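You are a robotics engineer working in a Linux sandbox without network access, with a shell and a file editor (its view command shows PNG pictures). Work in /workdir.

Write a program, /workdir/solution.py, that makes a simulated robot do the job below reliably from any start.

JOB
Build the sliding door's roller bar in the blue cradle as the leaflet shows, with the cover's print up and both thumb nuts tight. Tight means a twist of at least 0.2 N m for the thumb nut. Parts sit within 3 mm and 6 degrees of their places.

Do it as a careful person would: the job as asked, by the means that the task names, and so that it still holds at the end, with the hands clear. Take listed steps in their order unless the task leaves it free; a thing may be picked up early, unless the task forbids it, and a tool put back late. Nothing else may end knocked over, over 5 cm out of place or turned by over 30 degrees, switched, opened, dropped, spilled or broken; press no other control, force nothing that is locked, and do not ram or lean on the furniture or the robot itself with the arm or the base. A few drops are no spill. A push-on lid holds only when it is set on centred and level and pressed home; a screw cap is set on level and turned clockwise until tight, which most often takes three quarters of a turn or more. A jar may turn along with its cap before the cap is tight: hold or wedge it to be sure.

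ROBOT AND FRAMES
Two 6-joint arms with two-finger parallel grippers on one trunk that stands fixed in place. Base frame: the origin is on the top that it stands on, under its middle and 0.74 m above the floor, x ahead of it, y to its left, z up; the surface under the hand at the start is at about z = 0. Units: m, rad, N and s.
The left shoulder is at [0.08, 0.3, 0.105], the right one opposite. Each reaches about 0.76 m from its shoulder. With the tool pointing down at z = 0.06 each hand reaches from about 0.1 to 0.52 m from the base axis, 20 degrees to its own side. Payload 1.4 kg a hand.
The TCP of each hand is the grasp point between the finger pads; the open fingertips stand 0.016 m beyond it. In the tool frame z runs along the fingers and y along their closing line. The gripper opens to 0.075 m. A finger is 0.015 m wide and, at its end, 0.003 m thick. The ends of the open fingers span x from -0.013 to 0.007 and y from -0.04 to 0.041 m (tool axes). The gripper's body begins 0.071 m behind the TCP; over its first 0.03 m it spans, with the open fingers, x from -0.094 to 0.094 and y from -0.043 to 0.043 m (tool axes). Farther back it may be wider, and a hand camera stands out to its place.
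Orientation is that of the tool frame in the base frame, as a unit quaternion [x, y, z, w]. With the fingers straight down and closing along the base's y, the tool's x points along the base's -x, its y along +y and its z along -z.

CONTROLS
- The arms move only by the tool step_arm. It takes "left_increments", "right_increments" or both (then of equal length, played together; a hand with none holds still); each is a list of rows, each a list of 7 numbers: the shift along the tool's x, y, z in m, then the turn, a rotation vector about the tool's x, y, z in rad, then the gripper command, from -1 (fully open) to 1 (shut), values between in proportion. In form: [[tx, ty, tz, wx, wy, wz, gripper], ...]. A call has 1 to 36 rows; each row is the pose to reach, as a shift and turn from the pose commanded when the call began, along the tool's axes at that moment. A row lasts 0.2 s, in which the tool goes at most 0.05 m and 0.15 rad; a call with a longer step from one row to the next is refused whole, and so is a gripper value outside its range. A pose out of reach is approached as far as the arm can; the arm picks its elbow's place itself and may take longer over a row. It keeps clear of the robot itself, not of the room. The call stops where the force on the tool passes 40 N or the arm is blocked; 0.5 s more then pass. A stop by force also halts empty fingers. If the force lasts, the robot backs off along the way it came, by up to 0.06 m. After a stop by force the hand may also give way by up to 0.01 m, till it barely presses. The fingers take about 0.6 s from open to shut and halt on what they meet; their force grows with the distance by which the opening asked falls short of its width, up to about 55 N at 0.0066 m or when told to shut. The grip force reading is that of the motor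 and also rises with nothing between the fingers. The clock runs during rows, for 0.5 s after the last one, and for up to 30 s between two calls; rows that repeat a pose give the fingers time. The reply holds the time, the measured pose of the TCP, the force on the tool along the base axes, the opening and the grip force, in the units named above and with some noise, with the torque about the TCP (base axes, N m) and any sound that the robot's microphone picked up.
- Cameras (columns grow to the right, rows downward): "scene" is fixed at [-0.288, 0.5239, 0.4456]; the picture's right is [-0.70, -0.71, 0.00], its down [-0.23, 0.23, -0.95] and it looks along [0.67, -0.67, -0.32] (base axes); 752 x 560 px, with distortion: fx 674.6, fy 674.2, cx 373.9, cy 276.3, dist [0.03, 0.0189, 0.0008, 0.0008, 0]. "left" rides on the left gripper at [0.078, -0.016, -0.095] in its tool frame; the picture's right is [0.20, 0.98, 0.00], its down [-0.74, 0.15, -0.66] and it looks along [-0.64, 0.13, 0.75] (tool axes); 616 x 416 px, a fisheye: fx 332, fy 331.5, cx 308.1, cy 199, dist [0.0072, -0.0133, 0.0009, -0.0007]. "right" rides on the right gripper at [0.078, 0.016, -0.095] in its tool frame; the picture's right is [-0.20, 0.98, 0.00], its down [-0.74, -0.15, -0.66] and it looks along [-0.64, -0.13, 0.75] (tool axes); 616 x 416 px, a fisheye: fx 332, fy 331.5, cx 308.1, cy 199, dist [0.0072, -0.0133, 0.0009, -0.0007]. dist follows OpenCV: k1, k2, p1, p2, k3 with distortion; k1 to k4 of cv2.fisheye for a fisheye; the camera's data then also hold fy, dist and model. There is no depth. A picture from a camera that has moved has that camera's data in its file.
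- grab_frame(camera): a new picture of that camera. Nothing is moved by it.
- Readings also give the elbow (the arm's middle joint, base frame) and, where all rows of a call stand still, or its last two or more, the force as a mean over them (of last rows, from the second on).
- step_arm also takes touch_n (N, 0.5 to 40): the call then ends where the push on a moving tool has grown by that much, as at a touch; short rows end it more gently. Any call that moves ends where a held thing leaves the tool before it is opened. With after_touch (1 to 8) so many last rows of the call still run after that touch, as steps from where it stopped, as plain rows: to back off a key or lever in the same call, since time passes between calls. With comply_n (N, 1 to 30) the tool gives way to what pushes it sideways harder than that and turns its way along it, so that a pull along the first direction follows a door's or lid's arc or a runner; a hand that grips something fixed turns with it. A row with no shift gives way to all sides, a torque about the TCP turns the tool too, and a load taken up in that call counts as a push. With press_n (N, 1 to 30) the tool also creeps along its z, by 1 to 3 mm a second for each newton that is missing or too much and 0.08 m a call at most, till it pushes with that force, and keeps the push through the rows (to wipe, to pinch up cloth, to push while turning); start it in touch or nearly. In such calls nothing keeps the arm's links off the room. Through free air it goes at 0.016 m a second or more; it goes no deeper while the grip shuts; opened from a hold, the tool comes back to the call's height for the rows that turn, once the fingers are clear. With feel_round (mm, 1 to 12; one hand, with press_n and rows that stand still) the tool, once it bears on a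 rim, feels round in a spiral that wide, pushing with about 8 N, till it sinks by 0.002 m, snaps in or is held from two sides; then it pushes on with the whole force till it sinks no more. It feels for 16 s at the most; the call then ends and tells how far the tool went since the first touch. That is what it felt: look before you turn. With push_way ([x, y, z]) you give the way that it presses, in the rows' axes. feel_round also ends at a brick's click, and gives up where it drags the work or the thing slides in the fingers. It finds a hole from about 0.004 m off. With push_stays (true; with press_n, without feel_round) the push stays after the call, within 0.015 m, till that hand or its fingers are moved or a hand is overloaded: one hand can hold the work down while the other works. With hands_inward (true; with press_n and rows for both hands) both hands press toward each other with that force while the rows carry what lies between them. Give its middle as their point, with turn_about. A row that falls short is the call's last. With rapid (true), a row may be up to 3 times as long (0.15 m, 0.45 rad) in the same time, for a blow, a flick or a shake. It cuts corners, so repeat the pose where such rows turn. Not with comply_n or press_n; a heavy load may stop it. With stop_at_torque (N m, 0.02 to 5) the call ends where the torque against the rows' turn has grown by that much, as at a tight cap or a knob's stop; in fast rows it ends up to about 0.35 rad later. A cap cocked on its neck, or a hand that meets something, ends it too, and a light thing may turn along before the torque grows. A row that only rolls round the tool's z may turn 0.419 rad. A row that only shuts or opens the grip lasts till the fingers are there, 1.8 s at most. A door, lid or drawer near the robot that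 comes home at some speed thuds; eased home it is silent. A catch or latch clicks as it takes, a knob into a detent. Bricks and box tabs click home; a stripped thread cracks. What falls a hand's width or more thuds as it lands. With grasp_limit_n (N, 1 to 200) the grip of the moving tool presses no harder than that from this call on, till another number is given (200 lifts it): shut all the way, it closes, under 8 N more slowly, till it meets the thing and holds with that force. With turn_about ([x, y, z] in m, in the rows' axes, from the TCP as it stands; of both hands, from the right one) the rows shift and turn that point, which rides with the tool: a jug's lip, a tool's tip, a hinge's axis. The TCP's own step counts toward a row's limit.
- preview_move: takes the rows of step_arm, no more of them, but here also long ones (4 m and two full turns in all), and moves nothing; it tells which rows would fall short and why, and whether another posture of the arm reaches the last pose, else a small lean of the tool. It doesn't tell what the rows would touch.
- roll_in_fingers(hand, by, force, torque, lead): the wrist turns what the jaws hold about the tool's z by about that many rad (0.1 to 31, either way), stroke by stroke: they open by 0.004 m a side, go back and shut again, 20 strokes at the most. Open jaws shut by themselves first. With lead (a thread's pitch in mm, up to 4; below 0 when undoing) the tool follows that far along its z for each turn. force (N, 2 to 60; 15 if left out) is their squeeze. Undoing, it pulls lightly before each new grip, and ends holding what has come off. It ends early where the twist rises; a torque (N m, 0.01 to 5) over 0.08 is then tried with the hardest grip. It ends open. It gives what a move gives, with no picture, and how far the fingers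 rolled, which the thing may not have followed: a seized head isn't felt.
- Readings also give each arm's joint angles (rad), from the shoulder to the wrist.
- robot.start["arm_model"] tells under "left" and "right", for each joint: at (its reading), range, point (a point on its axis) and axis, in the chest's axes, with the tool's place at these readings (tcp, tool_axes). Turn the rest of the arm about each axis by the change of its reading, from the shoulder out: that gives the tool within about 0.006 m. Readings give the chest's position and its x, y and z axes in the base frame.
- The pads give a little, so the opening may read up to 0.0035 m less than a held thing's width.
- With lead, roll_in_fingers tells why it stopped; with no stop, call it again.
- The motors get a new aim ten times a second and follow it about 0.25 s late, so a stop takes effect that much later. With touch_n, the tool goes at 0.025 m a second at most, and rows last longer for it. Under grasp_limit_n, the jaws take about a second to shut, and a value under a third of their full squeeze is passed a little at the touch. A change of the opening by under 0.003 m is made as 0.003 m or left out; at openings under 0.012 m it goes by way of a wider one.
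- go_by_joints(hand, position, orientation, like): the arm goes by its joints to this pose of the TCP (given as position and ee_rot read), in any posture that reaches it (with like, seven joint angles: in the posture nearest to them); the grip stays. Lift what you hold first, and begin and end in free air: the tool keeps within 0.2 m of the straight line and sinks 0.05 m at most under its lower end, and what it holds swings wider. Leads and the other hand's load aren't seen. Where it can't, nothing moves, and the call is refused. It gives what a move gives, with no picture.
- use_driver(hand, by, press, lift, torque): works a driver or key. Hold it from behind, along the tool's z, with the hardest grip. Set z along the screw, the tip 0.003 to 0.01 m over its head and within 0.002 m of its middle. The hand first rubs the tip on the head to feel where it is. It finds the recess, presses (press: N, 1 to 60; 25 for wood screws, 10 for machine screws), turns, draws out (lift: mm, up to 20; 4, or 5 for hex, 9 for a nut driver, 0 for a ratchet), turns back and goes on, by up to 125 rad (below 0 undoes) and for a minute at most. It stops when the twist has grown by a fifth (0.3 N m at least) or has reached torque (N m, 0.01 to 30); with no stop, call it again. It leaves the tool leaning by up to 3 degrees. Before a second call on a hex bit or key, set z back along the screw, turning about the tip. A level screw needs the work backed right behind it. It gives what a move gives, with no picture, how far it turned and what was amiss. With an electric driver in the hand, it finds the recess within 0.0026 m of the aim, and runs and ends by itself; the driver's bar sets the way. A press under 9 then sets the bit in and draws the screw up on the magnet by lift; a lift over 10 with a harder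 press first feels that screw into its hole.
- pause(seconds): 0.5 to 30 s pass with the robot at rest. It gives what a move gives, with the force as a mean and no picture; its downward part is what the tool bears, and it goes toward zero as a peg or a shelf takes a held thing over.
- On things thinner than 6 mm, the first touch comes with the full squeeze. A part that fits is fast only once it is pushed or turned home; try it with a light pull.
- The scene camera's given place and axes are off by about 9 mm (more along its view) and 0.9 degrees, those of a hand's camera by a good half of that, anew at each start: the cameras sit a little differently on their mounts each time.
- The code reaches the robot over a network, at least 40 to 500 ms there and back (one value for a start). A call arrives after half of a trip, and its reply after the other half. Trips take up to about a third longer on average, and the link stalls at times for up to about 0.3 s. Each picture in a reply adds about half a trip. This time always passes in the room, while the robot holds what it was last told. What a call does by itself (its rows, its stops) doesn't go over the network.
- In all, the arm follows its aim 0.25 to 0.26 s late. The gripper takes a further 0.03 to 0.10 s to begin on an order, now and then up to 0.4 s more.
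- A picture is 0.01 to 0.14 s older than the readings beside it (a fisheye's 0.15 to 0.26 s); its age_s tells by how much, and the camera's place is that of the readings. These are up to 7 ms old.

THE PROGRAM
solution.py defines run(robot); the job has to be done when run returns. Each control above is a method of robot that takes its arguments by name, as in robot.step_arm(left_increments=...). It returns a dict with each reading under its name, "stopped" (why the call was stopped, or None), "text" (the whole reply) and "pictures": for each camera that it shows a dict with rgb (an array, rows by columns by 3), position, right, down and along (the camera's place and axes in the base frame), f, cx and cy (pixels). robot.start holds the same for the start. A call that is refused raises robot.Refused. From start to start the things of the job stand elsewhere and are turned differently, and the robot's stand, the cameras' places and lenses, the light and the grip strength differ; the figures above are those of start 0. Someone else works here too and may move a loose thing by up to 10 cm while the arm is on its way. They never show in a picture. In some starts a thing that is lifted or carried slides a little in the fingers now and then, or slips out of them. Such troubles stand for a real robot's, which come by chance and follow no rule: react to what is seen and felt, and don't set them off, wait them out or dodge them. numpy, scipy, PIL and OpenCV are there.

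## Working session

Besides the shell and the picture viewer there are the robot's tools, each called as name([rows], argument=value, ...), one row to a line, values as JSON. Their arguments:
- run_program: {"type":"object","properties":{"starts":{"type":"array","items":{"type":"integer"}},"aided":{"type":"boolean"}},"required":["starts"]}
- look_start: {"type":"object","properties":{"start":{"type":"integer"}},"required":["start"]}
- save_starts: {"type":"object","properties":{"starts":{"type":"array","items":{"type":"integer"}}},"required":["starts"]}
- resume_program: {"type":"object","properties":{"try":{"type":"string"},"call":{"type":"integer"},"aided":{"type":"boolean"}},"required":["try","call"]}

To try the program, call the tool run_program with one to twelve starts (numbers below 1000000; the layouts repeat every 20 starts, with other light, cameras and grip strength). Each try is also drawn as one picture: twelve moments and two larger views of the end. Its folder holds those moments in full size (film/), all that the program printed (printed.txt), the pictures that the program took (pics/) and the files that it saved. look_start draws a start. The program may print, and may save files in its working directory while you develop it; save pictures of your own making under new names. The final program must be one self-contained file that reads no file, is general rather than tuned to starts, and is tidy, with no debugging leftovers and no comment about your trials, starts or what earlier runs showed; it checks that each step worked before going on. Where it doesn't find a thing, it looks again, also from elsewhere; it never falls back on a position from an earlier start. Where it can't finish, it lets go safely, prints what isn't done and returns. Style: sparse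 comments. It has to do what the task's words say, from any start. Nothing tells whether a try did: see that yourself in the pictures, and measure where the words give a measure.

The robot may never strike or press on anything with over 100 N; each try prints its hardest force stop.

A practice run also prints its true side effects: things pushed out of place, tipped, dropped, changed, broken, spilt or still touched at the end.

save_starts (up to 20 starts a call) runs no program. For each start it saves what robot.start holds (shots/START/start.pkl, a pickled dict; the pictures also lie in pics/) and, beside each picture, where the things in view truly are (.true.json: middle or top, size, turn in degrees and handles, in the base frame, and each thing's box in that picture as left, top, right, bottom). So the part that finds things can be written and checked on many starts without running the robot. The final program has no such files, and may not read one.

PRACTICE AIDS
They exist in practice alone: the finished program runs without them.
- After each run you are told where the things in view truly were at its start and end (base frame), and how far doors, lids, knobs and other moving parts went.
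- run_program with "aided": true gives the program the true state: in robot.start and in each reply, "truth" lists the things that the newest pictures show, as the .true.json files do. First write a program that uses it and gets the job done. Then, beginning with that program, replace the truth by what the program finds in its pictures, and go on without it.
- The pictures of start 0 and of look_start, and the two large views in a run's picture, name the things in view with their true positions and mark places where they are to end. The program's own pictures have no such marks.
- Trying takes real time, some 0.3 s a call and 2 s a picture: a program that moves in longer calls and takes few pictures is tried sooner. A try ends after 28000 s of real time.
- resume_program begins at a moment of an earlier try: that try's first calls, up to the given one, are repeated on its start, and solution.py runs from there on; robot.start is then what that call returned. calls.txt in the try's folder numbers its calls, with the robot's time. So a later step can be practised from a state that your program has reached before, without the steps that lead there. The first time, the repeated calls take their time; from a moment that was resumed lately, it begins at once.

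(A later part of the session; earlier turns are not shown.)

```bash
cd /workdir; cat src/a_math.py src/b_chain.py src/c_shapes.py
```

```text
import collections
import contextlib
import copy
import itertools

import cv2
import numpy as np
from scipy.spatial import ConvexHull
from scipy.spatial.transform import Rotation

MM = 0.001
DEG = np.pi / 180
X, Y, Z = np.eye(3)
DOWN = np.diag([-1.0, 1.0, -1.0])


# ---------------------------------------------------------------- geometry

def skew(vector):
    return np.cross(np.eye(3), vector)


def spin(axis, angle):
    angle = np.asarray(angle, float)[..., None, None]
    k = skew(axis)
    return np.eye(3) + np.sin(angle) * k + (1 - np.cos(angle)) * (k @ k)


def frame(place=(0, 0, 0), axes=np.eye(3)):
    place = np.asarray(place, float)
    pose = np.zeros(np.broadcast_shapes(place.shape[:-1], axes.shape[:-2]) + (4, 4))
    pose[..., :3, :3] = axes
    pose[..., :3, 3] = place
    pose[..., 3, 3] = 1
    return pose


def flat(x, y, z, yaw=0.0):
    return frame((x, y, z), spin(Z, yaw))


def nudge(six):
    return frame(six[:3], cv2.Rodrigues(np.array(six[3:], float))[0])


def offset(pose):
    return np.r_[pose[:3, 3], Rotation.from_matrix(pose[:3, :3]).as_rotvec()]


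def adjoint(pose):
    out = np.zeros((6, 6))
    out[:3, :3] = out[3:, 3:] = pose[:3, :3]
    out[:3, 3:] = skew(pose[:3, 3]) @ pose[:3, :3]
    return out


def inv(pose):
    return np.linalg.inv(pose)


def apply(pose, points):
    return np.asarray(points, float) @ pose[..., :3, :3].swapaxes(-1, -2) + (
        pose[:3, 3] if pose.ndim == 2 else pose[..., None, :3, 3])


def shifted(pose, by):
    return frame(pose[..., :3, 3] + by, pose[..., :3, :3])


def norm(vectors):
    return np.linalg.norm(vectors, axis=-1)


def unit(vectors):
    return vectors / (norm(vectors)[..., None] + 1e-12)


def wrap(angle):
    return (angle + np.pi) % (2 * np.pi) - np.pi


def yaw_of(pose):
    return np.arctan2(pose[1, 0], pose[0, 0])


def tilt_of(pose):
    return np.arccos(np.clip(pose[2, 2], -1, 1))


def grid(*axes):
    return np.stack(np.meshgrid(*axes, indexing="ij"), -1).reshape(-1, len(axes))


# ---------------------------------------------------------------- kinematics

ACTIVE = [0, 1, 3, 4, 5, 6]


class Chain:
    """An arm's nominal kinematics. Joint vectors and poses may come in stacks."""

    def __init__(self, model, chest):
        self.limits = np.array(model["range"])[ACTIVE]
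        self.points = np.array(model["point"])[ACTIVE] + chest
        self.axes = unit(np.array(model["axis"])[ACTIVE])
        tool_axes = Rotation.from_matrix(np.array(model["tool_axes"]).T).as_matrix()
        self.home = frame(np.array(model["tcp"]) + chest, tool_axes)
        self.axes, self.points, self.home = self.joints(-np.array(model["at"])[ACTIVE])
        self.foot = self.points[0] * [1, 1, 0]
        self.straight = -np.arctan2(*(self.points[3] - self.points[2])[[0, 2]])
        self.limits[2, 0] = self.straight

    def joints(self, q):
        pose, axes, points = np.eye(4), [], []
        for j, (axis, point) in enumerate(zip(self.axes, self.points)):
            turn = spin(axis, q[..., j])
            pose = pose @ frame(point - turn @ point, turn)
            axes.append(pose[..., :3, :3] @ axis)
            points.append(pose[..., :3, :3] @ point + pose[..., :3, 3])
        return np.stack(axes, -2), np.stack(points, -2), pose @ self.home

    def tool(self, q):
        return self.joints(q)[2]

    def jacobian(self, q):
        """Shift and turn of the tool, in its own axes, for each joint."""
        axes, points, tool = self.joints(q)
        return np.vstack([(np.cross(axes, tool[:3, 3] - points) @ tool[:3, :3]).T, (axes @ tool[:3, :3]).T])

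    def weight(self, q):
        """Rough gravity torque on each joint."""
        axes, points, tool = self.joints(q)
        hand = tool[..., :3, 3] - 0.11 * tool[..., :3, 2]
        masses = [(1, 1.4, points[..., 1:3, :].mean(-2)), (2, 0.9, points[..., 2:4, :].mean(-2)),
                  (3, 0.45, points[..., 4, :]), (5, 0.9, hand)]
        return sum((np.cross(at[..., None, :] - points, -9.8 * mass * Z) * axes).sum(-1) * (np.arange(6) <= last)
                   for last, mass, at in masses)

    def solve(self, tool):
        """Joint angles for a tool pose, elbow up; nan where it is out of reach."""
        p = self.points
        hub = np.array([p[5, 0], p[0, 1], p[4, 2]])
        wrist = (tool @ inv(self.home) @ np.r_[hub, 1])[..., :3] - self.foot
        heading = np.arctan2(wrist[..., 1], wrist[..., 0])
        axes = spin(Z, -heading) @ tool[..., :3, :3]
        along = axes[..., :, 2]
        pitch = np.arctan2(along[..., 0], along[..., 2]) % (2 * np.pi)
        swing = np.arccos(np.clip(along[..., 1] * self.home[1, 2], -1, 1))
        rest = (spin(Y, pitch) @ spin(self.axes[4], swing)).swapaxes(-1, -2) @ axes @ self.home[:3, :3].T
        roll = np.arctan2(rest[..., 0, 2], rest[..., 0, 0]) * self.axes[5, 1]
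        upper, fore, short = p[2, 2] - p[1, 2], p[3] - p[2], hub[2] - p[3, 2]
        lower = np.hypot(fore[0], fore[2])
        out = norm(wrist[..., :2]) - short * np.sin(pitch) - (p[1, 0] - p[0, 0])
        up = wrist[..., 2] - short * np.cos(pitch) - p[1, 2]
        cos = (out ** 2 + up ** 2 - upper ** 2 - lower ** 2) / (2 * upper * lower)
        bend = np.arccos(np.where(abs(cos) < 1, cos, np.nan))
        shoulder = np.arctan2(out, up) - np.arctan2(lower * np.sin(bend), upper + lower * np.cos(bend))
        elbow = bend + self.straight
        return np.stack([heading * self.axes[0, 2], shoulder, elbow, pitch - shoulder - elbow, swing, roll], -1)

    def margin(self, q):
        return np.nan_to_num(np.minimum(q - self.limits[:, 0], self.limits[:, 1] - q).min(-1), nan=-1)


# ---------------------------------------------------------------- shapes (sizes in mm)

TABLE, BRASS, ORANGE, RED, BLACK, GREY, BLUE, OTHER, HIDDEN = range(9)


def box(x, y, z):
    return grid(x, y, z) * MM


def ring(radius, z, at=(0, 0), sides=24):
    angle = np.arange(sides) * 2 * np.pi / sides
    radius *= (1 + 1 / np.cos(np.pi / sides)) / 2
    return np.c_[at[0] + radius * np.cos(angle), at[1] + radius * np.sin(angle), np.full(sides, z)] * MM


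def drum(radius, low, high):
    return np.vstack([ring(radius, low), ring(radius, high)])


def pin(radius, top, at):
    return np.vstack([ring(r, z, at, 12) for r, z in ((radius, 4), (radius, top - 1.2), (radius - 1, top))])


def block(x, y, z, corner):
    return np.vstack([box((corner - x, x - corner), (-y, y), z), box((-x, x), (corner - y, y - corner), z)])


def oblong(x, y, z):
    return box(x, y, [z])[[0, 1, 3, 2]]


class Shape:
    """Convex solids and flat marks, with points strung along the edges and spread over the top."""

    def __init__(self, colour, solids, marks=(), step=3, turns=1):
        self.colour, self.turns = colour, turns
        self.spins = flat(0, 0, 0, np.arange(0, 360, 360 / (turns or 24)) * DEG)
        edges, planes = [], []
        for k, corners in enumerate(solids):
            hull = ConvexHull(corners)
            faces = hull.equations
            planes.append(faces[np.unique(faces.round(5) + 0.0, axis=0, return_index=True)[1]])
            for i, m in grid(range(len(faces)), range(3)):
                one, two = faces[i, :3], faces[hull.neighbors[i, m], :3]
                if hull.neighbors[i, m] > i and one @ two < 0.99999:
                    edges.append((*corners[np.delete(hull.simplices[i], m)], one, two, one @ two < 0.8, k))
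        for mark in marks:
            edges += [(a, b, Z, Z, True, -1) for a, b in zip(mark, np.roll(mark, 1, 0))]
        rows = []
        for a, b, *rest in edges:
            count = max(1, round(norm(b - a) / (step * MM)))
            rows += [(a + (b - a) * (i + 0.5) / count, unit(b - a), *rest) for i in range(count)]
        self.points, self.along, self.one, self.two, self.sharp, self.solid = map(np.array, zip(*rows))
        self.solids, self.planes = solids, np.vstack(planes)
        self.cuts = np.cumsum([0] + [len(p) for p in planes[:-1]])
        low, high = np.vstack(solids).min(0), np.vstack(solids).max(0)
        self.middle, self.size = (low + high) / 2, high - low
        self.radius = norm(self.size) / 2
        top = grid(*[np.arange(a + MM / 2, b, 1.5 * MM) for a, b in zip(low[:2], high[:2])], [-0.1])
        top[:, 2] = 10 - 10.1 * self.entry(10 * Z, top)
        self.top = top[np.isfinite(top[:, 2])]
        face = self.top[np.random.default_rng(0).permutation(len(self.top))[:160]]
        for mark in marks:
            outline = (mark[:, :2] / MM).astype(np.float32)
            face = face[[cv2.pointPolygonTest(outline, tuple(p[:2] / MM), True) < -0.5 for p in face]]
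        self.face = face

    def entry(self, eye, points, grow=0.0):
        """Share of the way from the eye to each point at which a solid is entered; inf for a miss."""
        gap = grow - self.planes[:, :3] @ eye - self.planes[:, 3]
        rate = (points - eye) @ self.planes[:, :3].T + 1e-15
        way = gap / rate
        into = np.maximum.reduceat(np.where(rate < 0, way, 0), self.cuts, 1)
        out = np.minimum.reduceat(np.where(rate < 0, np.inf, way), self.cuts, 1)
        return np.where(into < out, into, np.inf).min(1)

    def edges(self, eye):
        """Edge points that the eye sees, and which of them lie on the outline."""
        sight = unit(eye - self.points)
        one, two = (sight * self.one).sum(1), (sight * self.two).sum(1)
        rim = (one > 0) != (two > 0)
        index = np.nonzero(rim | (self.sharp & (one > 0.15) & (two > 0.15)))[0]
        entry = self.entry(eye, self.points[index], -0.15 * MM)
        return index[entry >= 1], (rim[index] & np.isinf(entry))[entry >= 1]


AXLES = [(x, -10) for x in (-105, -45, 45, 105)]
STUDS = [(-75, 12), (75, 12)]
TONGUES = [(-142, 0), (142, 0)]
SADDLE = 24
PAD = np.array([0.5, 0, 10]) * MM
FINGER_CUTS = [(16, -5.1, 6.3, 2.9), (2.7, -16.9, 7.2, 4.7), (-9.3, -25, 6.8, 6.8), (-23.3, -35, 7.4, 11.5),
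               (-39.3, -46.7, 7.3, 18.4), (-55.3, -67.5, 6.3, 25.5)]


def cradle_solids():
    solids = [box((-170, 170), (-40, 40), (0, 8))]
    for s in (-1, 1):
        across, lengthwise = (s * 68, s * 82), (-12, 12)
        solids += [box(across, (-31, 31), (8, SADDLE)), box((s * 140.4, s * 163), lengthwise, (8, SADDLE))]
        solids.append(np.vstack([box((s * 155.6, s * 163), lengthwise, [SADDLE]),
                                 box((s * 158, s * 163), lengthwise, [28])]))
        solids += [np.vstack([box(across, (u * 23.6, u * 31), [SADDLE]), box(across, (u * 26, u * 31), [28])])
                   for u in (-1, 1)]
    return solids


def finger(side):
    cuts = [box((a, b), (0.2 * side, thick * side), [z]) for z, a, b, thick in FINGER_CUTS]
    return Shape(BLACK, [np.vstack(pair) for pair in zip(cuts, cuts[1:])], step=2)


SHEET = box((-155, 155), (-23, 23), (0, 4))
SHAPES = {
    "cradle": Shape(BLUE, cradle_solids(), [oblong((-50, 50), (-38.6, -25.1), 8.2)], 6),
    "plate": Shape(GREY, [SHEET, box((-8, 8), (-2, 2), (4, 15))]
                   + [box((x - 2, x + 2), (-8, 8), (4, 15)) for x, _ in TONGUES]
                   + [pin(4, 25, at) for at in AXLES] + [pin(3, 36, at) for at in STUDS], step=5),
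    "cover": Shape(GREY, [SHEET], [ring(4.4, 4, at, 12) for at in AXLES] + [ring(3.4, 4, at, 12) for at in STUDS], 5),
    "bush": Shape(BRASS, [drum(10.35, 0.2, 1.7), drum(7.05, 1.7, 15)], [ring(4.3, 15, sides=16)], turns=0),
    "wheel": Shape(ORANGE, [drum(18, 0.1, 2), drum(14, 2, 10), drum(18, 10, 11.9)], [ring(7.4, 11.9)], turns=0),
    "spacer": Shape(BLACK, [drum(6.85, 0.4, 15.6)], [ring(3.4, 15.6, sides=16)], turns=0),
    "nut": Shape(BRASS, [drum(6, 0, 4), drum(13, 4, 14)], [ring(3.3, 14, sides=16)], turns=0),
    "buffer": Shape(GREY, [block(11, 19, (0, 15), 2.5)], [oblong((-2.4, 2.4), (-8.4, 8.4), 15)], turns=2),
    "guide": Shape(RED, [block(16, 13, (0, 15), 2), box((-11, 11), (-31, -13), (5.5, 9.5))],
                   [oblong((-8.4, 8.4), (-2.4, 2.4), 15)]),
}
LONG = ("cradle", "plate", "cover")
SMALL = [kind for kind in SHAPES if kind not in LONG]
FINGERS = {side: finger(side) for side in (-1, 1)}
PALM = Shape(BLACK, [box((-72, 8), (-64, 64), (-110, -54))], step=8)
```

```bash
cd /workdir; cat src/d_view.py src/e_arm.py
```

```text
# ---------------------------------------------------------------- pictures

class Blob:
    """A patch of one colour, made of one or more loops of pixels."""

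    def __init__(self, colour, loops, bare=1.0):
        self.colour, self.loops, self.bare = colour, loops, bare
        moments = cv2.moments(cv2.convexHull(np.vstack(loops).astype(np.float32)))
        self.area = moments["m00"] + 1e-9
        self.middle = np.array([moments["m10"], moments["m01"]]) / self.area

    def overlap(self, other):
        """Likeness in shape and size, from 0 to 1."""
        masks = np.zeros((2, 80, 80), np.uint8)
        for mask, blob in zip(masks, (self, other)):
            for loop in blob.loops:
                cv2.fillPoly(mask, [((loop - blob.middle) * 36 / self.area ** 0.5 + 40).astype(np.int32)], 1)
        return masks.all(0).sum() / masks.any(0).sum()


class View:
    """A hand camera's picture with the arm's state. Poses given to it are in the camera's frame."""

    def __init__(self, picture, arm):
        self.rgb, self.arm, self.pose = picture["rgb"], arm, arm.hand() @ arm.mount()
        self.q, self.slack, self.width = arm.q, arm.q - arm.aim, arm.width
        self.focal = np.array([picture["f"], picture["fy"]])
        self.centre = np.array([picture["cx"], picture["cy"]])
        self.bend = np.r_[np.array(picture["dist"])[::-1], 1]
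        self.corner = np.array(self.rgb.shape[1::-1]) - 1
        self.mix, self.colours, self.blobs = np.eye(3), None, []

    def project(self, points):
        out = np.hypot(points[..., 0], points[..., 1]) + 1e-12
        angle = np.arctan2(out, points[..., 2])
        scale = angle * np.polyval(self.bend, np.minimum(angle, 1.4) ** 2) / out
        return points[..., :2] * scale[..., None] * self.focal + self.centre

    def slope(self, pose, points):
        """Pixels of the points, and how they follow a nudge of their pose."""
        seen = apply(pose, points)
        pixels = self.project(seen)
        shift = np.stack([(self.project(seen + 1e-6 * axis) - pixels) / 1e-6 for axis in pose[:3, :3].T], -1)
        return pixels, np.concatenate([shift, np.cross(points[:, None], shift)], -1)

    def ground(self, pixels, z):
        """Where pixels' rays meet a level plane in the base frame; far off if they don't."""
        off = (pixels - self.centre) / self.focal
        angle = out = norm(off) + 1e-12
        for _ in range(4):
            angle = out / np.polyval(self.bend, angle ** 2)
        rays = np.concatenate([off * (np.sin(angle) / out)[..., None], np.cos(angle)[..., None]], -1)
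        rays = rays @ self.pose[:3, :3].T
        return self.pose[:3, 3] + rays * ((z - self.pose[2, 3]) / np.minimum(rays[..., 2], -0.01))[..., None]

    def sees(self, pose):
        return inv(self.pose) @ pose

    def range(self, pose):
        return norm(pose[:3, 3] - self.pose[:3, 3])

    def colour_at(self, points):
        pixels = self.project(points)
        column, row = np.moveaxis(np.clip(pixels + 0.5, 0, self.corner).astype(int), -1, 0)
        return self.colours[row, column]

    def silhouette(self, shape, pose):
        mask = np.zeros(self.rgb.shape[:2], np.uint8)
        for k, corners in enumerate(shape.solids):
            seen = apply(pose, np.vstack([corners, shape.points[shape.solid == k]]))
            seen = seen[seen[:, 2] > 0.005]
            if len(seen) > 2:
                loop = seen[cv2.convexHull((seen[:, :2] / seen[:, 2:]).astype(np.float32), returnPoints=False)[:, 0]]
                loop = np.linspace(loop, np.roll(loop, -1, 0), 5, axis=1).reshape(-1, 3)
                cv2.fillPoly(mask, [(self.project(loop) * 8).astype(np.int32)], 1, shift=3)
        return mask

    def outline(self, shape, pose):
        pixels = [self.project(apply(pose, corners)).astype(np.float32) for corners in shape.solids]
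        return Blob(shape.colour, [cv2.convexHull(corners)[:, 0] for corners in pixels])

    def gripper(self):
        eye = inv(self.arm.mount())
        return [(shape, eye @ frame(Y * side * self.width / 2)) for side, shape in FINGERS.items()] + [(PALM, eye)]

    def tones(self):
        log = np.log(cv2.GaussianBlur(self.rgb.astype(np.float32), (0, 0), 0.8) + 8)
        return np.dstack([log[..., 1], log[..., 0] - log[..., 1], log[..., 2] - log[..., 1]])

    def hidden(self):
        return cv2.dilate(sum(self.silhouette(*part) for part in self.gripper()), np.ones((5, 5))) > 0

    def ground_tones(self):
        pixels = grid(np.arange(4, self.corner[0], 8), np.arange(4, self.corner[1], 8))
        column, row = pixels[norm(self.ground(pixels, 0)[:, :2] - [0.3, 0]) < 0.3].T
        return self.tones()[row, column][~self.hidden()[row, column]]

    def classify(self):
        """Sorts the pixels by colour, taking the table's colour as the reference."""
        tone, hidden = self.tones(), self.hidden()
        light, red, blue = np.moveaxis(tone - self.arm.table.astype(np.float32), -1, 0)
        hue, strength = np.degrees(np.arctan2(-blue, red)), np.hypot(red, blue)
        self.colours = np.select(
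            [hidden, (strength > 0.42) & (hue > 65) & (hue < 100), (strength > 0.3) & (hue > 20) & (hue < 63),
             (strength > 0.4) & (abs(hue) < 20), (red < -0.3) & (blue > 0.2), (light < -0.75) & (strength < 0.36),
             (blue - red > 0.11) & (strength < 0.4), strength < 0.13],
            [HIDDEN, BRASS, ORANGE, RED, BLUE, BLACK, GREY, TABLE], OTHER).astype(np.uint8)
        self.colours[:2] = self.colours[-2:] = self.colours[:, :2] = self.colours[:, -2:] = HIDDEN
        # Shadows change brightness only, so brightness counts less in finding edges.
        shade = unit(np.exp([self.arm.table[1], 0, self.arm.table[2]]))
        self.mix = (np.eye(3) - 0.7 * np.outer(shade, shade)).astype(np.float32)
        self.blobs = self.find_blobs()

    def patches(self, colour):
        mask = (self.colours == colour) | (self.colours == BLACK) & (colour == GREY)
        mask = cv2.morphologyEx(mask.astype(np.uint8), cv2.MORPH_OPEN, np.ones((3, 3)))
        return cv2.findContours(mask, cv2.RETR_EXTERNAL, cv2.CHAIN_APPROX_NONE)[0]

    def find_blobs(self):
        found = []
        for colour in (BRASS, ORANGE, RED, BLACK, GREY):
            for contour in self.patches(colour):
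                if not 30 < cv2.contourArea(cv2.convexHull(contour)) < min(20000, 1.5 * cv2.contourArea(contour)):
                    continue
                edge = contour[:, 0]
                outward = unit(edge - edge.mean(0))
                column, row = np.clip(edge + 3 * outward + 0.5, 0, self.corner).astype(int).T
                around = self.colours[row, column]
                if (around == HIDDEN).mean() < 0.03:
                    found.append(Blob(colour, [edge + 0.7 * outward], (around == TABLE).mean()))
        return found

    def find_edges(self, image, pixels, normals, reach):
        """How far along each normal the best edge lies, and its contrast."""
        steps = np.arange(-np.ceil(reach) - 2.5, np.ceil(reach) + 2.6, 0.5)
        profile = 0
        for aside in (-1.5, -0.5, 0.5, 1.5):
            line = pixels[:, None] + normals[:, None] * steps[:, None] + (normals[:, ::-1] * [aside, -aside])[:, None]
            profile += cv2.remap(image, line.astype(np.float32), None, cv2.INTER_LINEAR, None, cv2.BORDER_REPLICATE)
        rise = 2 * (profile[:, 3:-1] - profile[:, 1:-3]) + profile[:, 4:] - profile[:, :-4]
        rise, steps = norm(rise @ self.mix) / 16, steps[3:-3]
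        before, here, after = rise[:, :-2], rise[:, 1:-1], rise[:, 2:]
        merit = ((here >= before) & (here > after)) * np.sqrt(here) * np.exp(-0.5 * (steps / reach) ** 2)
        best = np.arange(len(pixels)), merit.argmax(1)
        fine = 0.25 * (before - after)[best] / np.minimum((before - 2 * here + after)[best], -1e-6)
        return steps[best[1]] + np.clip(fine, -0.5, 0.5), here[best] * (merit[best] > 0)


# ---------------------------------------------------------------- arms

# An arm's errors: its stand, joint zeros, give under friction, sag under weight, play, camera mount.
STAND, ZERO, GIVE, SAG, PLAY, MOUNT = (slice(k, k + 6) for k in range(0, 36, 6))
ERROR_MEAN = np.r_[0, 0, 0, 0, -0.011, 0, np.zeros(6), 0.42, 0, 0, 0.05, 0.2, 0.1, 0, 0, 0, 0.01, 0.012, np.zeros(13)]
ERROR_SPREAD = np.r_[[0.004] * 3, [0.007] * 3, 0.025, 0.012, 0.012, [0.045] * 3, 0.15, 0.08, 0.08, 0.1, 0.15, 0.3,
                     0, 0.001, 0.001, 0.004, 0.004, 0, [0.0012] * 3, [0.0025] * 3, 0.0035, 0.0035, 0.007, [0.006] * 3]
LAGS = np.array([[-7, -24, -19, -12, -8, -9], [7, 16, 14, 12, 10, 9]]) * 0.001
OPEN = 0.075


class Arm:
    """Readings, commanded posture and estimated errors of one arm."""

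    def __init__(self, start, side):
        self.side, self.inward = side, -1 if side == "left" else 1
        self.chain = Chain(start["arm_model"][side], np.array(start["chest position"]))
        self.errors, self.at, self.table = ERROR_MEAN.copy(), None, None
        self.grip, self.held, self.holding = -1.0, None, None
        self.park, self.headings = None, [-50, -30, -15, 0, 12]
        self.lags, self.ways = LAGS.copy(), np.ones(6, int)
        self.read(start)
        self.aim = self.noted = self.q
        picture = start["pictures"][side]
        axes = Rotation.from_matrix(np.array([picture[key] for key in ("right", "down", "along")]).T).as_matrix()
        self.camera = inv(self.chain.tool(self.q)) @ frame(picture["position"], axes)

    def read(self, reply):
        q = np.array(reply[self.side + "_joint angles"])[ACTIVE]
        tool, slope = self.chain.tool(q), self.chain.jacobian(q)[:3]
        miss = (reply[self.side + "_position"] - tool[:3, 3]) @ tool[:3, :3]
        self.q = q + slope.T @ np.linalg.solve(slope @ slope.T + 0.01 * np.eye(3), miss)
        self.width = reply[self.side + "_grip_width"]
        self.force = np.array(reply[self.side + "_wrist_force"])

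    def mount(self):
        return self.camera @ nudge(self.errors[MOUNT])

    def stand(self):
        return frame(self.chain.foot) @ nudge(self.errors[STAND]) @ frame(-self.chain.foot)

    def bending(self, q, slack=0.0):
        e = self.errors
        return e[ZERO] + e[GIVE] * slack + e[SAG] * self.chain.weight(q) + e[PLAY]

    def hand_at(self, q, slack=0.0):
        """Where the tool truly is at these joint readings."""
        return self.stand() @ self.chain.tool(q + self.bending(q, slack))

    def hand(self):
        return self.hand_at(self.q, self.q - self.aim)

    def posture(self, hand, slack=0.0):
        """Joint readings at which the tool truly has this pose."""
        q = self.chain.solve(inv(self.stand()) @ hand)
        return q - self.bending(q - self.errors[ZERO], slack)

    def slope(self, q, slack):
        """How the true tool pose follows the errors."""
        joints = self.chain.jacobian(q + self.bending(q, slack))
        stand = adjoint(inv(self.hand_at(q, slack)) @ frame(self.chain.foot))
        return np.hstack([stand, joints, joints * slack, joints * self.chain.weight(q), joints, np.zeros((6, 6))])
```

```bash
cd /workdir; cat src/f_world.py
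```

```text
# ---------------------------------------------------------------- what is known

UPRIGHT = np.array([0, 0, 0.1 * MM, 0.002, 0.002, 0])
KINDS_OF = {colour: [kind for kind in SMALL if SHAPES[kind].colour == colour]
            for colour in (BRASS, ORANGE, RED, BLACK, GREY)}


class Thing:
    """Its pose is in the base frame or, while an arm holds it, in that arm's tool frame."""

    def __init__(self, kind, pose, shape=None, holder=None):
        self.kind, self.pose, self.shape, self.holder = kind, pose, shape or SHAPES[kind], holder
        self.at, self.fitted, self.sightings, self.nearest = None, False, 0, np.inf
        self.setbacks, self.given_up = collections.Counter(), False

    def placed(self):
        return self.holder.hand() @ self.pose if self.holder else self.pose

    def turn_at(self, goal):
        """The turn, of those that leave its shape the same, that takes the goal nearest to its pose."""
        yaw, step = yaw_of(inv(goal) @ self.placed()), 2 * np.pi / (self.shape.turns or 1e6)
        return flat(0, 0, 0, step * round(yaw / step))

    def miss(self, goal):
        return offset(inv(goal @ self.turn_at(goal)) @ self.placed())


class Estimate:
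    """One Kalman filter over both arms' errors and the poses of all things."""

    def __init__(self, arms):
        self.arms, self.things = arms, []
        self.cov = np.diag(np.tile(ERROR_SPREAD, 2) ** 2)
        for k, arm in enumerate(arms):
            arm.at = np.arange(36) + 36 * k

    def all(self, *kinds):
        return [thing for thing in self.things if thing.kind in kinds]

    def add(self, thing, spread):
        thing.at = len(self.cov) + np.arange(6)
        self.things.append(thing)
        self.cov = np.pad(self.cov, (0, 6))
        self.loosen(thing, spread)
        return thing

    def forget(self, thing):
        self.cov = np.delete(np.delete(self.cov, thing.at, 0), thing.at, 1)
        self.things.remove(thing)
        for k, other in enumerate(self.things):
            other.at = 72 + 6 * k + np.arange(6)

    def loosen(self, thing, spread):
        """The spread is along and about the thing's axes, or the tool's if it is held."""
        axes = np.kron(np.eye(2), thing.pose[:3, :3].T if thing.holder else np.eye(3)) * spread
        self.cov[np.ix_(thing.at, thing.at)] += axes @ axes.T

    def shift(self, change):
        for arm in self.arms:
            arm.errors = arm.errors + change[arm.at]
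        for thing in self.things:
            thing.pose = thing.pose @ nudge(change[thing.at])

    def update(self, measure, rounds):
        """Iterated update; measure(round) yields (slope, information, gradient) for each piece of evidence."""
        total = np.zeros(len(self.cov))
        for setting in rounds:
            information, gradient = np.zeros_like(self.cov), np.zeros_like(total)
            for slope, weight, pull in measure(setting):
                used = np.nonzero(slope.any(0))[0]
                information[np.ix_(used, used)] += slope[:, used].T @ weight @ slope[:, used]
                gradient += slope.T @ pull
            system = np.eye(len(total)) + self.cov @ information
            step = -np.linalg.solve(system, self.cov @ gradient + total)
            self.shift(step)
            total += step
        self.cov = np.linalg.solve(system, self.cov)
        self.cov = (self.cov + self.cov.T) / 2

    def travelled(self, arm, q):
        """The joints' play is less and less the same as the arm moves on."""
        keep, at = 0.98 * np.exp(-norm(q - arm.noted) / 0.5), arm.at[PLAY]
        arm.errors[PLAY] *= keep
        arm.noted = q
        self.cov[at] *= keep
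        self.cov[:, at] *= keep
        self.cov[at, at] += (1 - keep ** 2) * ERROR_SPREAD[PLAY] ** 2

    def hand_over(self, thing, arm, taken):
        """Moves a thing's pose from the base frame into the tool frame, or back."""
        self.travelled(arm, arm.q)
        within = inv(arm.hand()) @ thing.pose if taken else thing.pose
        link = np.eye(len(self.cov))
        link[np.ix_(thing.at, arm.at)] = adjoint(inv(within)) @ arm.slope(arm.q, arm.q - arm.aim) * (-1 if taken else 1)
        self.cov = link @ self.cov @ link.T
        thing.pose, thing.holder, arm.held = (within, arm, thing) if taken else (arm.hand() @ within, None, None)

    def squeeze(self, thing, grip):
        """The fingers centre what they hold and square it to themselves."""
        centre, across = apply(grip, PAD), grip[:3, 1]
        if not thing.shape.turns:
            across = unit(thing.pose[1, :3] * [1, 1, 0])
        self.loosen(thing, [0.3 * MM, 5 * MM, 0.2 * MM, 0.05, 0.01, 0.1])

        def measure(_):
            axes, slope = thing.pose[:3, :3], np.zeros((3, len(self.cov)))
            slope[0, thing.at] = np.r_[axes[1], -axes[1] @ skew(centre)]
            slope[1:, thing.at[3:]] = -axes[::2] @ skew(across)
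            weight = np.diag(np.array([0.15 * MM, 0.01, 0.01]) ** -2)
            yield slope, weight, weight @ np.r_[apply(thing.pose, centre)[1], axes[::2] @ across]

        self.update(measure, range(2))

    def tie(self, thing, base, seat, spread):
        """Takes in that a thing sits at this place on its base."""
        slope = np.zeros((6, len(self.cov)))
        slope[:, thing.at], slope[:, base.at] = np.eye(6), -adjoint(inv(seat))
        weight = np.diag(np.r_[np.ones(5), thing.shape.turns > 0] / np.square(spread))
        self.update(lambda _: [(slope, weight, weight @ offset(inv(base.pose @ seat) @ thing.pose))], range(3))

    def sights(self, view, things):
        """Each thing's pose in the camera's frame, and how that follows the state."""
        arm, mount = view.arm, view.arm.mount()
        view.pose = arm.hand_at(view.q, view.slack) @ mount
        moving = adjoint(inv(mount)) @ arm.slope(view.q, view.slack)
        for thing in things:
            pose = inv(mount if thing.holder else view.pose) @ thing.pose
            slope, back = np.zeros((6, len(self.cov))), -adjoint(inv(pose))
            if not thing.holder:
                slope[:, arm.at] = back @ moving
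            slope[:, arm.at[MOUNT]] = back
            if thing.at is not None:
                slope[:, thing.at] = np.eye(6)
            yield pose, slope

    def spots(self, view, things):
        """The things' middles in the picture, and how those follow the state."""
        pixels, slopes = np.zeros((len(things), 2)), np.zeros((len(things), 2, len(self.cov)))
        for k, (pose, slope) in enumerate(self.sights(view, things)):
            pixel, local = view.slope(pose, things[k].shape.middle[None])
            pixels[k], slopes[k] = pixel[0], local[0] @ slope
        return pixels, slopes

    def pair(self, view, blobs):
        """The largest set of (thing, blob) pairs that agree with one camera pose."""
        things = [t for t in self.all(*SMALL) if not t.holder]
        pixels, slopes = self.spots(view, things)
        areas = [view.outline(t.shape, view.sees(t.pose)).area for t in things]
        options = np.array([(i, j) for i, t in enumerate(things) for j, b in enumerate(blobs)
                            if b.colour == t.shape.colour and 0.68 < b.area / areas[i] < 1.4
                            and norm(b.middle - pixels[i]) < 120]).reshape(-1, 2)
        if not len(options):
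            return []
        slopes = slopes[options[:, 0]].reshape(2 * len(options), -1)
        noise = np.repeat([1.0 + 0.06 * blobs[j].area ** 0.5 for j in options[:, 1]], 2)
        start = np.array([blobs[j].middle - pixels[i] for i, j in options]), slopes @ self.cov @ slopes.T
        rows = np.arange(len(noise)).reshape(-1, 2)
        best = 0, []
        for first in range(len(options)):
            miss, spread = start[0], start[1] + np.diag(noise ** 2)
            free, chosen, score = np.ones(len(options), bool), [], 0
            while free.any():
                own = inv(spread[rows[:, :, None], rows[:, None]] + 1e-6 * np.eye(2))
                cost = np.where(free, np.einsum("ni,nij,nj->n", miss, own, miss), np.inf)
                k = cost.argmin() if chosen else first
                if cost[k] > 13:
                    break
                gain = spread[:, rows[k]] @ own[k]
                miss, spread = miss - (gain @ miss[k]).reshape(-1, 2), spread - gain @ spread[rows[k]]
                free &= (options != options[k]).all(1)
                chosen.append(k)
                score += 16 - cost[k]
            best = max(best, (score, chosen))
        return [(things[i], blobs[j]) for i, j in options[best[1]]]

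    def centre_on(self, view, pairs):
        def measure(_):
            for (_, blob), pixel, slope in zip(pairs, *self.spots(view, [thing for thing, _ in pairs])):
                weight = (1.0 + 0.06 * blob.area ** 0.5) ** -2
                yield slope, weight * np.eye(2), weight * (pixel - blob.middle)

        self.update(measure, range(2))
        list(self.sights(view, []))

    def blockers(self, view):
        things = [t for t in self.things if t.holder in (None, view.arm)]
        return view.gripper() + [(t.shape, pose) for t, (pose, _) in zip(things, self.sights(view, things))]

    @staticmethod
    def in_sight(view, shape, pose, points, blockers):
        """Which of a shape's points are in the picture and not behind something else."""
        seen = apply(pose, points)
        pixels = view.project(seen)
        clear = (pixels > 4).all(1) & (pixels < view.corner - 4).all(1)
        for other, place in blockers:
            middle = apply(place, other.middle)
            near = clear & (norm(np.cross(unit(seen), middle)) < other.radius + 2 * MM)
            if near.any() and not (other is shape and np.allclose(place, pose, atol=1e-4)):
                back = inv(place)
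                targets = apply(back, seen[near])
                within = other.entry(back[:3, 3], targets, 0.7 * MM)
                clear[near] = (within > 1 - 1.5 * MM / norm(seen[near]))
        return clear

    def visible_edges(self, view, shape, pose, blockers):
        index, outline = shape.edges(inv(pose)[:3, 3])
        clear = self.in_sight(view, shape, pose, shape.points[index], blockers)
        clear &= norm(np.cross(unit(apply(pose, shape.points[index])), shape.along[index] @ pose[:3, :3].T)) > 0.3
        return index[clear], outline[clear]

    @staticmethod
    def match(view, image, shape, pose, index, reach):
        """For edge points: the miss in pixels, its slope, the contrast, and the sign of an outward miss."""
        pixels, slope = view.slope(pose, shape.points[index])
        normals = unit((slope[..., :3] @ shape.along[index][..., None])[..., 0])[:, ::-1] * [1, -1]
        miss, contrast = view.find_edges(image, pixels, normals, reach)
        slope = (normals[..., None] * slope).sum(1)
        return -miss, slope, contrast, normals, np.sign((slope[:, :3] * (shape.one + shape.two)[index]).sum(1))

    def trace(self, view, things, reaches):
        """Fits the things' edges to the picture. Gives for each the share of its outline that was found."""
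        image, edges, found = view.rgb.astype(np.float32), {}, {}

        def measure(reach):
            if reach in (reaches[0], reaches[-2]):
                blockers = self.blockers(view)
                for thing, (pose, _) in zip(things, self.sights(view, things)):
                    edges[thing] = self.visible_edges(view, thing.shape, pose, blockers)
            for thing, (pose, chain) in zip(things, self.sights(view, things)):
                index, outline = edges[thing]
                if reach > 2 or thing.kind == "finger":
                    index, outline = index[outline], outline[outline]
                if outline.sum() < 8:
                    continue
                miss, slope, contrast, normals, outward = self.match(view, image, thing.shape, pose, index, reach)
                hits = (abs(miss) < 1) & (contrast > 2)
                found[thing] = hits[outline].mean()
                if thing.kind in ("plate", "cover") and norm(pose[:3, 3]) < 0.22:
                    across = hits[abs(thing.shape.along[index, 0]) < 0.7]
                    found[thing] = found[thing] ** 0.5 * min((across.sum() + 4) / (len(across) + 5) + 0.25, 1)
                weight = np.clip((contrast - 1.5) / 5, 0, 1) / (1 + (miss / (0.3 * reach)) ** 2) ** 2 / 0.5 ** 2
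                if reach <= 2 and found[thing] < 0.4:
                    continue
                # All edges of a thing share a small shift and a swelling.
                slope = np.c_[slope, normals, outward * outline]
                full = slope.T @ (np.c_[slope, miss] * weight[:, None])
                full[6:, 6:9] += np.diag(np.array([0.2, 0.2, 0.3]) ** -2)
                full = full[:6] - full[:6, 6:9] @ np.linalg.solve(full[6:, 6:9], full[6:])
                yield chain, full[:, :6], full[:, 9]

        self.update(measure, reaches)
        list(self.sights(view, []))
        return found

    @staticmethod
    def likeliest(view, thing, poses):
        """Of these poses of a held thing, the few at which its colour shows best."""
        colours = view.colour_at(apply(inv(view.arm.mount()) @ poses, np.vstack([thing.shape.points[::3], thing.shape.face])))
        return poses[np.argsort((colours == TABLE).sum(1) - (colours == thing.shape.colour).sum(1))[:12]]

    def refind(self, view, thing, poses, spread):
        """Fits a thing afresh from each of these poses and keeps the best. Gives the share of its outline."""
        trial, before = copy.copy(self), thing.pose

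        def best_of(starts, reaches):
            fits = []
            for thing.pose in starts:
                trial.cov = np.zeros_like(self.cov)
                trial.loosen(thing, spread)
                fits.append((trial.trace(view, [thing], reaches).get(thing, 0), thing.pose))
            return max(fits, key=lambda fit: fit[0] - 4 * norm((fit[1] - before)[:3, 3]))

        share, thing.pose = best_of(poses, [14, 9, 5, 3, 2, 1.5])
        if thing.kind in LONG:
            share, thing.pose = best_of([thing.pose @ flat(x, 0, 0) for x in np.arange(-12, 13, 1.5) * MM], [2, 2, 1.5])
        if share < 0.58:
            thing.pose = before
            return share
        self.loosen(thing, spread)
        return self.trace(view, [thing], [3, 2, 1.5]).get(thing, 0)

    def fit_mount(self, views):
        """Finds the camera's place on the hand from the fingers, which stay dark in all pictures."""
        view = copy.copy(views[0])
        lightest = np.max([v.rgb.mean(2) for v in views], 0)
        dark = np.percentile(lightest[view.hidden()], 15)
        view.rgb = np.dstack([3 * np.clip(lightest, dark + 20, dark + 80)] * 3)
        fingers = [Thing("finger", frame(Y * side * view.width / 2), shape, view.arm) for side, shape in FINGERS.items()]
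        return self.trace(view, fingers, [30, 30, 24, 18, 12, 8, 5, 3, 2, 1.5])
```

```bash
cd /workdir; cat src/g_scene.py
```

```text
CELL = 5 * MM
CELLS = grid(np.arange(-0.3, 1.0, CELL), np.arange(-0.9, 0.9, CELL), [0.0]).reshape(260, 360, 3)
LOOSE = np.array([0.05, 0.05, 0.1 * MM, 0.002, 0.002, 0.3])
TRACE = [8, 5, 3, 2, 1.5]


def cell_of(points):
    index = np.clip((points[..., :2] - CELLS[0, 0, :2]) / CELL + 0.5, 0, np.array(CELLS.shape[:2]) - 1).astype(int)
    return index[..., 0], index[..., 1]


def spread_out(cells, by):
    size = 2 * round(by / CELL) + 1
    return cv2.dilate(cells.astype(np.float32), cv2.getStructuringElement(cv2.MORPH_ELLIPSE, (size, size)))


class Scene(Estimate):
    """Finds things in pictures, and keeps a map of what the ground looked like."""

    def __init__(self, arms):
        super().__init__(arms)
        self.views, self.lens = [], {}
        self.votes = np.zeros(CELLS.shape[:2] + (HIDDEN,), np.float32)
        self.trodden = np.any([norm(CELLS - at) < 0.16 for at in (0, *[arm.chain.foot for arm in arms])], 0)

    def identify(self, view, blob):
        best = 0.0, None, None
        for kind in KINDS_OF[blob.colour]:
            shape = SHAPES[kind]
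            for yaw in np.arange(0, 360 / shape.turns, 12) * DEG if shape.turns else [0]:
                pose = flat(*view.ground(blob.middle, shape.middle[2]) - spin(Z, yaw) @ shape.middle, yaw)
                fit = blob.overlap(view.outline(shape, view.sees(pose)))
                if fit > best[0]:
                    best = fit, kind, pose
        return best

    def register(self, view):
        self.travelled(view.arm, view.q)
        pairs = self.pair(view, view.blobs)
        self.centre_on(view, pairs)
        for thing, _ in pairs:
            thing.sightings += 1
        return pairs

    def discover(self, view, pairs):
        """Adds the things that are new, or that this picture shows to be other than was thought."""
        known = {blob: thing for thing, blob in pairs}
        for blob in view.blobs:
            fit, kind, pose = self.identify(view, blob) if blob.bare > 0.4 else (0, None, None)
            if fit < 0.78 - 1.5 / blob.area ** 0.5 or view.range(pose) > 0.65:
                continue
            if blob in known and fit < 0.07 + blob.overlap(view.outline(known[blob].shape, view.sees(known[blob].pose))):
                continue
            alike = [t for t in self.all(*KINDS_OF[blob.colour]) if t.holder in (None, view.arm)]
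            rivals = [t for t, pixel in zip(alike, self.spots(view, alike)[0])
                      if norm(pixel - blob.middle) < 0.9 * blob.area ** 0.5]
            covered = [(t.shape, view.sees(t.pose)) for t in self.all(*LONG) if not t.holder]
            if self.in_sight(view, SHAPES[kind], view.sees(pose), SHAPES[kind].face, covered).mean() < 0.7:
                continue
            if not any(t.fitted or t.holder or t.nearest < 0.7 * view.range(pose) for t in rivals):
                for rival in rivals:
                    self.forget(rival)
                thing = self.add(Thing(kind, pose), LOOSE * [1, 1, 1, 1, 1, SHAPES[kind].turns > 0])
                thing.nearest = view.range(pose)
                self.centre_on(view, [(thing, blob)])

    def doubt(self, view, thing):
        """How many pixels a thing may lie off its expected place in the picture."""
        (pose, chain), = self.sights(view, [thing])
        local = view.slope(pose, thing.shape.face[:8])[1].reshape(-1, 6) @ chain
        return np.sqrt(((local @ self.cov) * local).sum(1).mean())

    def refine(self, view):
        near = [t for t in self.things if t.holder is view.arm or not t.holder
                and view.range(t.pose) < 0.33 + 2 * t.shape.radius and self.doubt(view, t) < 12
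                and (view.colour_at(apply(view.sees(t.pose), t.shape.face)) != HIDDEN).any()]
        found = self.trace(view, near, TRACE)
        for thing in [t for t, share in found.items() if share > 0.75 and not t.holder]:
            thing.nearest = min(thing.nearest, view.range(thing.pose))
        return found

    def lose(self, thing):
        """Forgets a thing that isn't where it was, and marks the ground around as worth another look."""
        self.votes[norm(CELLS - thing.pose[:3, 3] * [1, 1, 0]) < 0.11 + thing.shape.radius] *= 0.1
        self.views = self.views if thing.kind in SMALL else []
        self.forget(thing)

    def drop_vanished(self, view):
        blockers = self.blockers(view)
        for thing in [t for t in self.things if not (t.holder or t.fitted) and view.range(t.pose) < 0.5]:
            pose = view.sees(thing.pose)
            colours = view.colour_at(apply(pose, thing.shape.face))
            colours = colours[self.in_sight(view, thing.shape, pose, thing.shape.face, blockers) & (colours != HIDDEN)]
            small = min(thing.shape.size[:2]) * view.focal[0] / view.range(thing.pose) < 3 * self.doubt(view, thing)
            if len(colours) > 0.4 * len(thing.shape.face) and (colours == TABLE).mean() > 0.6 and not small:
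                self.lose(thing)

    def absorb(self, view):
        self.discover(view, self.register(view))
        found = self.refine(view)
        self.drop_vanished(view)
        self.vote(view)
        return found

    def settle_in(self, views):
        """Takes in the first pictures, beginning with those that overlap most."""
        for arm in self.arms:
            own = [view for view in views if view.arm is arm]
            self.fit_mount(own)
            tones = np.vstack([view.ground_tones() for view in own])
            arm.table = np.median(tones, 0)
            for spread in (2, 1, 1):
                arm.table = np.median(tones[(abs(tones - arm.table) < np.array([0.4, 0.05, 0.07]) * spread).all(1)], 0)
            for view in own:
                view.classify()
            self.lens[arm] = own[0]
        waiting = list(views)
        while waiting:
            view = max(waiting, key=lambda v: (len(self.pair(v, v.blobs)), sum(b.bare > 0.5 for b in v.blobs)))
            waiting.remove(view)
            self.discover(view, self.register(view))
        for view in views:
            self.absorb(view)

    def vote(self, view):
        """Notes each cell's colour on the map, leaving out the things that are known."""
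        known = np.zeros_like(view.colours)
        for shape, pose in self.blockers(view):
            known |= view.silhouette(shape, pose)
        view = copy.copy(view)
        colours, view.colours = view.colours, np.where(cv2.dilate(known, np.ones((7, 7))), HIDDEN, view.colours)
        seen = apply(inv(view.pose), CELLS)
        shown = np.where(norm(seen) < 0.7, view.colour_at(seen), HIDDEN)
        where = np.nonzero(shown != HIDDEN)
        self.votes[where] *= 0.85
        self.votes[(*where, shown[where])] += 1
        view.colours = colours
        self.views = self.views[-23:] + [view]

    def footprint(self, things, margin):
        cells = np.zeros(CELLS.shape[:2])
        for thing in things:
            cells[cell_of(apply(thing.pose, thing.shape.top))] = 1
        return spread_out(cells, margin) > 0

    def terrain(self):
        """Heights of what isn't known: wide patches of no table are taken as tall, narrow ones as low clutter."""
        table, total = self.votes[..., TABLE], self.votes.sum(2)
        self.trodden |= self.footprint([t for t in self.all(*LONG) if not t.holder], 0.025)
        depth = cv2.distanceTransform((~self.trodden & (table <= 0.4 * total)).astype(np.uint8), cv2.DIST_L2, 3) * CELL
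        return 4 * np.maximum(depth - 0.02, 0), np.float32(0.016) * (total > 2 * table + 0.5)

    def fence(self):
        """Lines around the table, as far as it was seen. Beyond them there may be a wall."""
        table = self.trodden | (self.votes[..., TABLE] > 0.6 * self.votes.sum(2))
        table = cv2.morphologyEx(table.astype(np.uint8), cv2.MORPH_OPEN, np.ones((9, 9)))
        outline = max(cv2.findContours(table, cv2.RETR_EXTERNAL, cv2.CHAIN_APPROX_SIMPLE)[0], key=cv2.contourArea)
        column, row = cv2.approxPolyDP(cv2.convexHull(outline), 1.5, True)[:, 0].T
        return ConvexHull(CELLS[row, column, :2]).equations

    def strips(self, shape):
        """Places on the map where a strip of this size and colour may lie, the likeliest first."""
        share = self.votes[..., shape.colour] / (self.votes.sum(2) + 0.2)
        cells = grid(*[np.arange(-40, 41) * CELL] * 2, [0.0]).reshape(81, 81, 3)
        yaws, scores, (length, width) = np.arange(0, 180, 5) * DEG, [], shape.size[:2]
        for yaw in yaws:
            x, y, _ = np.moveaxis(cells @ spin(Z, yaw), 2, 0)
            zones = [(abs(x) < length / 2) & (abs(y - off) < width / 3) for off in (0, width + 0.005, -width - 0.005)]
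            inside, one, two = (cv2.filter2D(share, -1, zone / zone.sum()) for zone in zones)
            scores.append(inside - np.maximum(one, two))
        score, turn = np.max(scores, 0), np.argmax(scores, 0)
        peaks = np.argwhere((score == spread_out(score, 0.06)) & (score > 0.3))
        return [flat(*CELLS[i, j], yaws[turn[i, j]]) for i, j in sorted(peaks, key=lambda p: -score[tuple(p)])[:5]]

    def fit_strip(self, shape, pose, views, spread):
        """The pose near this one at which the thing's colour fills its outline and ends there."""
        half, top = shape.size[:2] / 2, shape.solids[0][:, 2].max()
        rim = np.vstack([grid(np.linspace(-1, 1, 18), (-1, 1)), grid((-1, 1), np.linspace(-0.8, 0.8, 6))])
        outward = np.where(np.arange(len(rim))[:, None] < 36, [0, 1], [1, 0]) * rim
        inner, outer = (np.vstack([np.c_[rim * half + outward * gap * MM, np.full(len(rim), top - 2 * MM)] for gap in gaps])
                        for gaps in ((-2, -5, -12), (3, 6, 14)))
        random, mean, cov = np.random.default_rng(0), np.zeros(6), np.diag(spread ** 2)
        for _ in range(12):
            steps = random.multivariate_normal(mean, cov, 150)
            poses = pose @ frame(steps[:, :3], Rotation.from_rotvec(steps[:, 3:]).as_matrix())
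            score = 100 * np.minimum(apply(poses, shape.solids[0])[..., 2].min(1) + 2 * MM, 0)
            for view in views:
                within, without = (view.colour_at(apply(view.sees(poses), points)) for points in (inner, outer))
                score += ((within == shape.colour).mean(1) - (within == TABLE).mean(1)
                          - (without == shape.colour).mean(1)) / len(views)
            best = steps[np.argsort(-score)[:20]]
            cov = 0.6 * (best - mean).T @ (best - mean) / 20 + 0.3 * cov
            mean = best.mean(0)
        return pose @ nudge(mean), score.max()

    def detail(self, shape, pose, views):
        """How well the pins or holes show where this pose has them."""
        hits = []
        for view in views:
            seen = view.sees(pose)
            index = self.visible_edges(view, shape, seen, view.gripper())[0]
            index = index[(shape.solid[index] < 0) | (shape.points[index, 2] > 10 * MM)]
            if len(index):
                miss, _, contrast = self.match(view, view.rgb.astype(np.float32), shape, seen, index, 1.5)[:3]
                hits += list(np.clip(contrast / 8, 0, 1) * (abs(miss) < 1.2))
        return np.sum(hits) / (len(hits) + 30)

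    def outlines(self, shape, spread):
        for pose in self.strips(shape):
            if any(t.shape.colour == shape.colour and norm((t.pose - pose)[:2, 3]) < 0.04 for t in self.all(*LONG)):
                continue
            pose = shifted(pose, Z * spread[2])
            shown = [(v.colour_at(apply(v.sees(pose), shape.face)) == shape.colour).mean() / v.range(pose)
                     for v in self.views]
            views = [self.views[k] for k in np.argsort(shown)[::-1][:6] if shown[k] > 0.3 * max(shown)]
            if len(views) > 1:
                pose, score = self.fit_strip(shape, pose, views, np.array(spread))
                if score > 0.3:
                    yield [pose, pose @ flat(0, 0, 0, np.pi)], views

    def adopt(self, kind, pose, spread, views):
        """Adds a long thing if its edges show in the pictures."""
        thing, shares = self.add(Thing(kind, pose), spread), [0]
        for view in views[:4]:
            self.register(view)
            shares.append(self.refine(view).get(thing, 0))
        if max(shares) < 0.5:
            self.forget(thing)
        else:
            thing.fitted = kind == "cradle"
            self.votes[self.footprint([thing], 0.03), thing.shape.colour] = 0

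    def find_long(self):
        if not self.all("cradle"):
            label = grid(np.arange(-45, 46, 5), (-35, -32, -29), [8]) * MM
            for poses, views in self.outlines(SHAPES["cradle"], [0.012, 0.006, 0, 0, 0, 0.03]):
                blue = [np.mean([v.colour_at(apply(v.sees(pose), label)) == BLUE for v in views])
                        - 0.2 * np.sign(pose[:3, 1] @ pose[:3, 3]) for pose in poses]
                self.adopt("cradle", poses[np.argmin(blue)], [0.005, 0.005, 0.1 * MM, 0.001, 0.0005, 0.02], views)
                break
        if len(self.all("plate", "cover")) < 2:
            for poses, views in self.outlines(SHAPES["cover"], [0.02, 0.008, 0.01, 0.25, 0.04, 0.04]):
                holes = [self.detail(SHAPES["cover"], pose, views) for pose in poses]
                pose = poses[np.argmax(holes)]
                kind = "plate" if self.detail(SHAPES["plate"], pose, views) > 0.64 * max(holes) else "cover"
                if max(holes) > 1.6 * min(holes) + 0.04 and not self.all(kind):
                    self.adopt(kind, pose, [0.005, 0.004, 0.004, 0.08, 0.02, 0.02], views)
```

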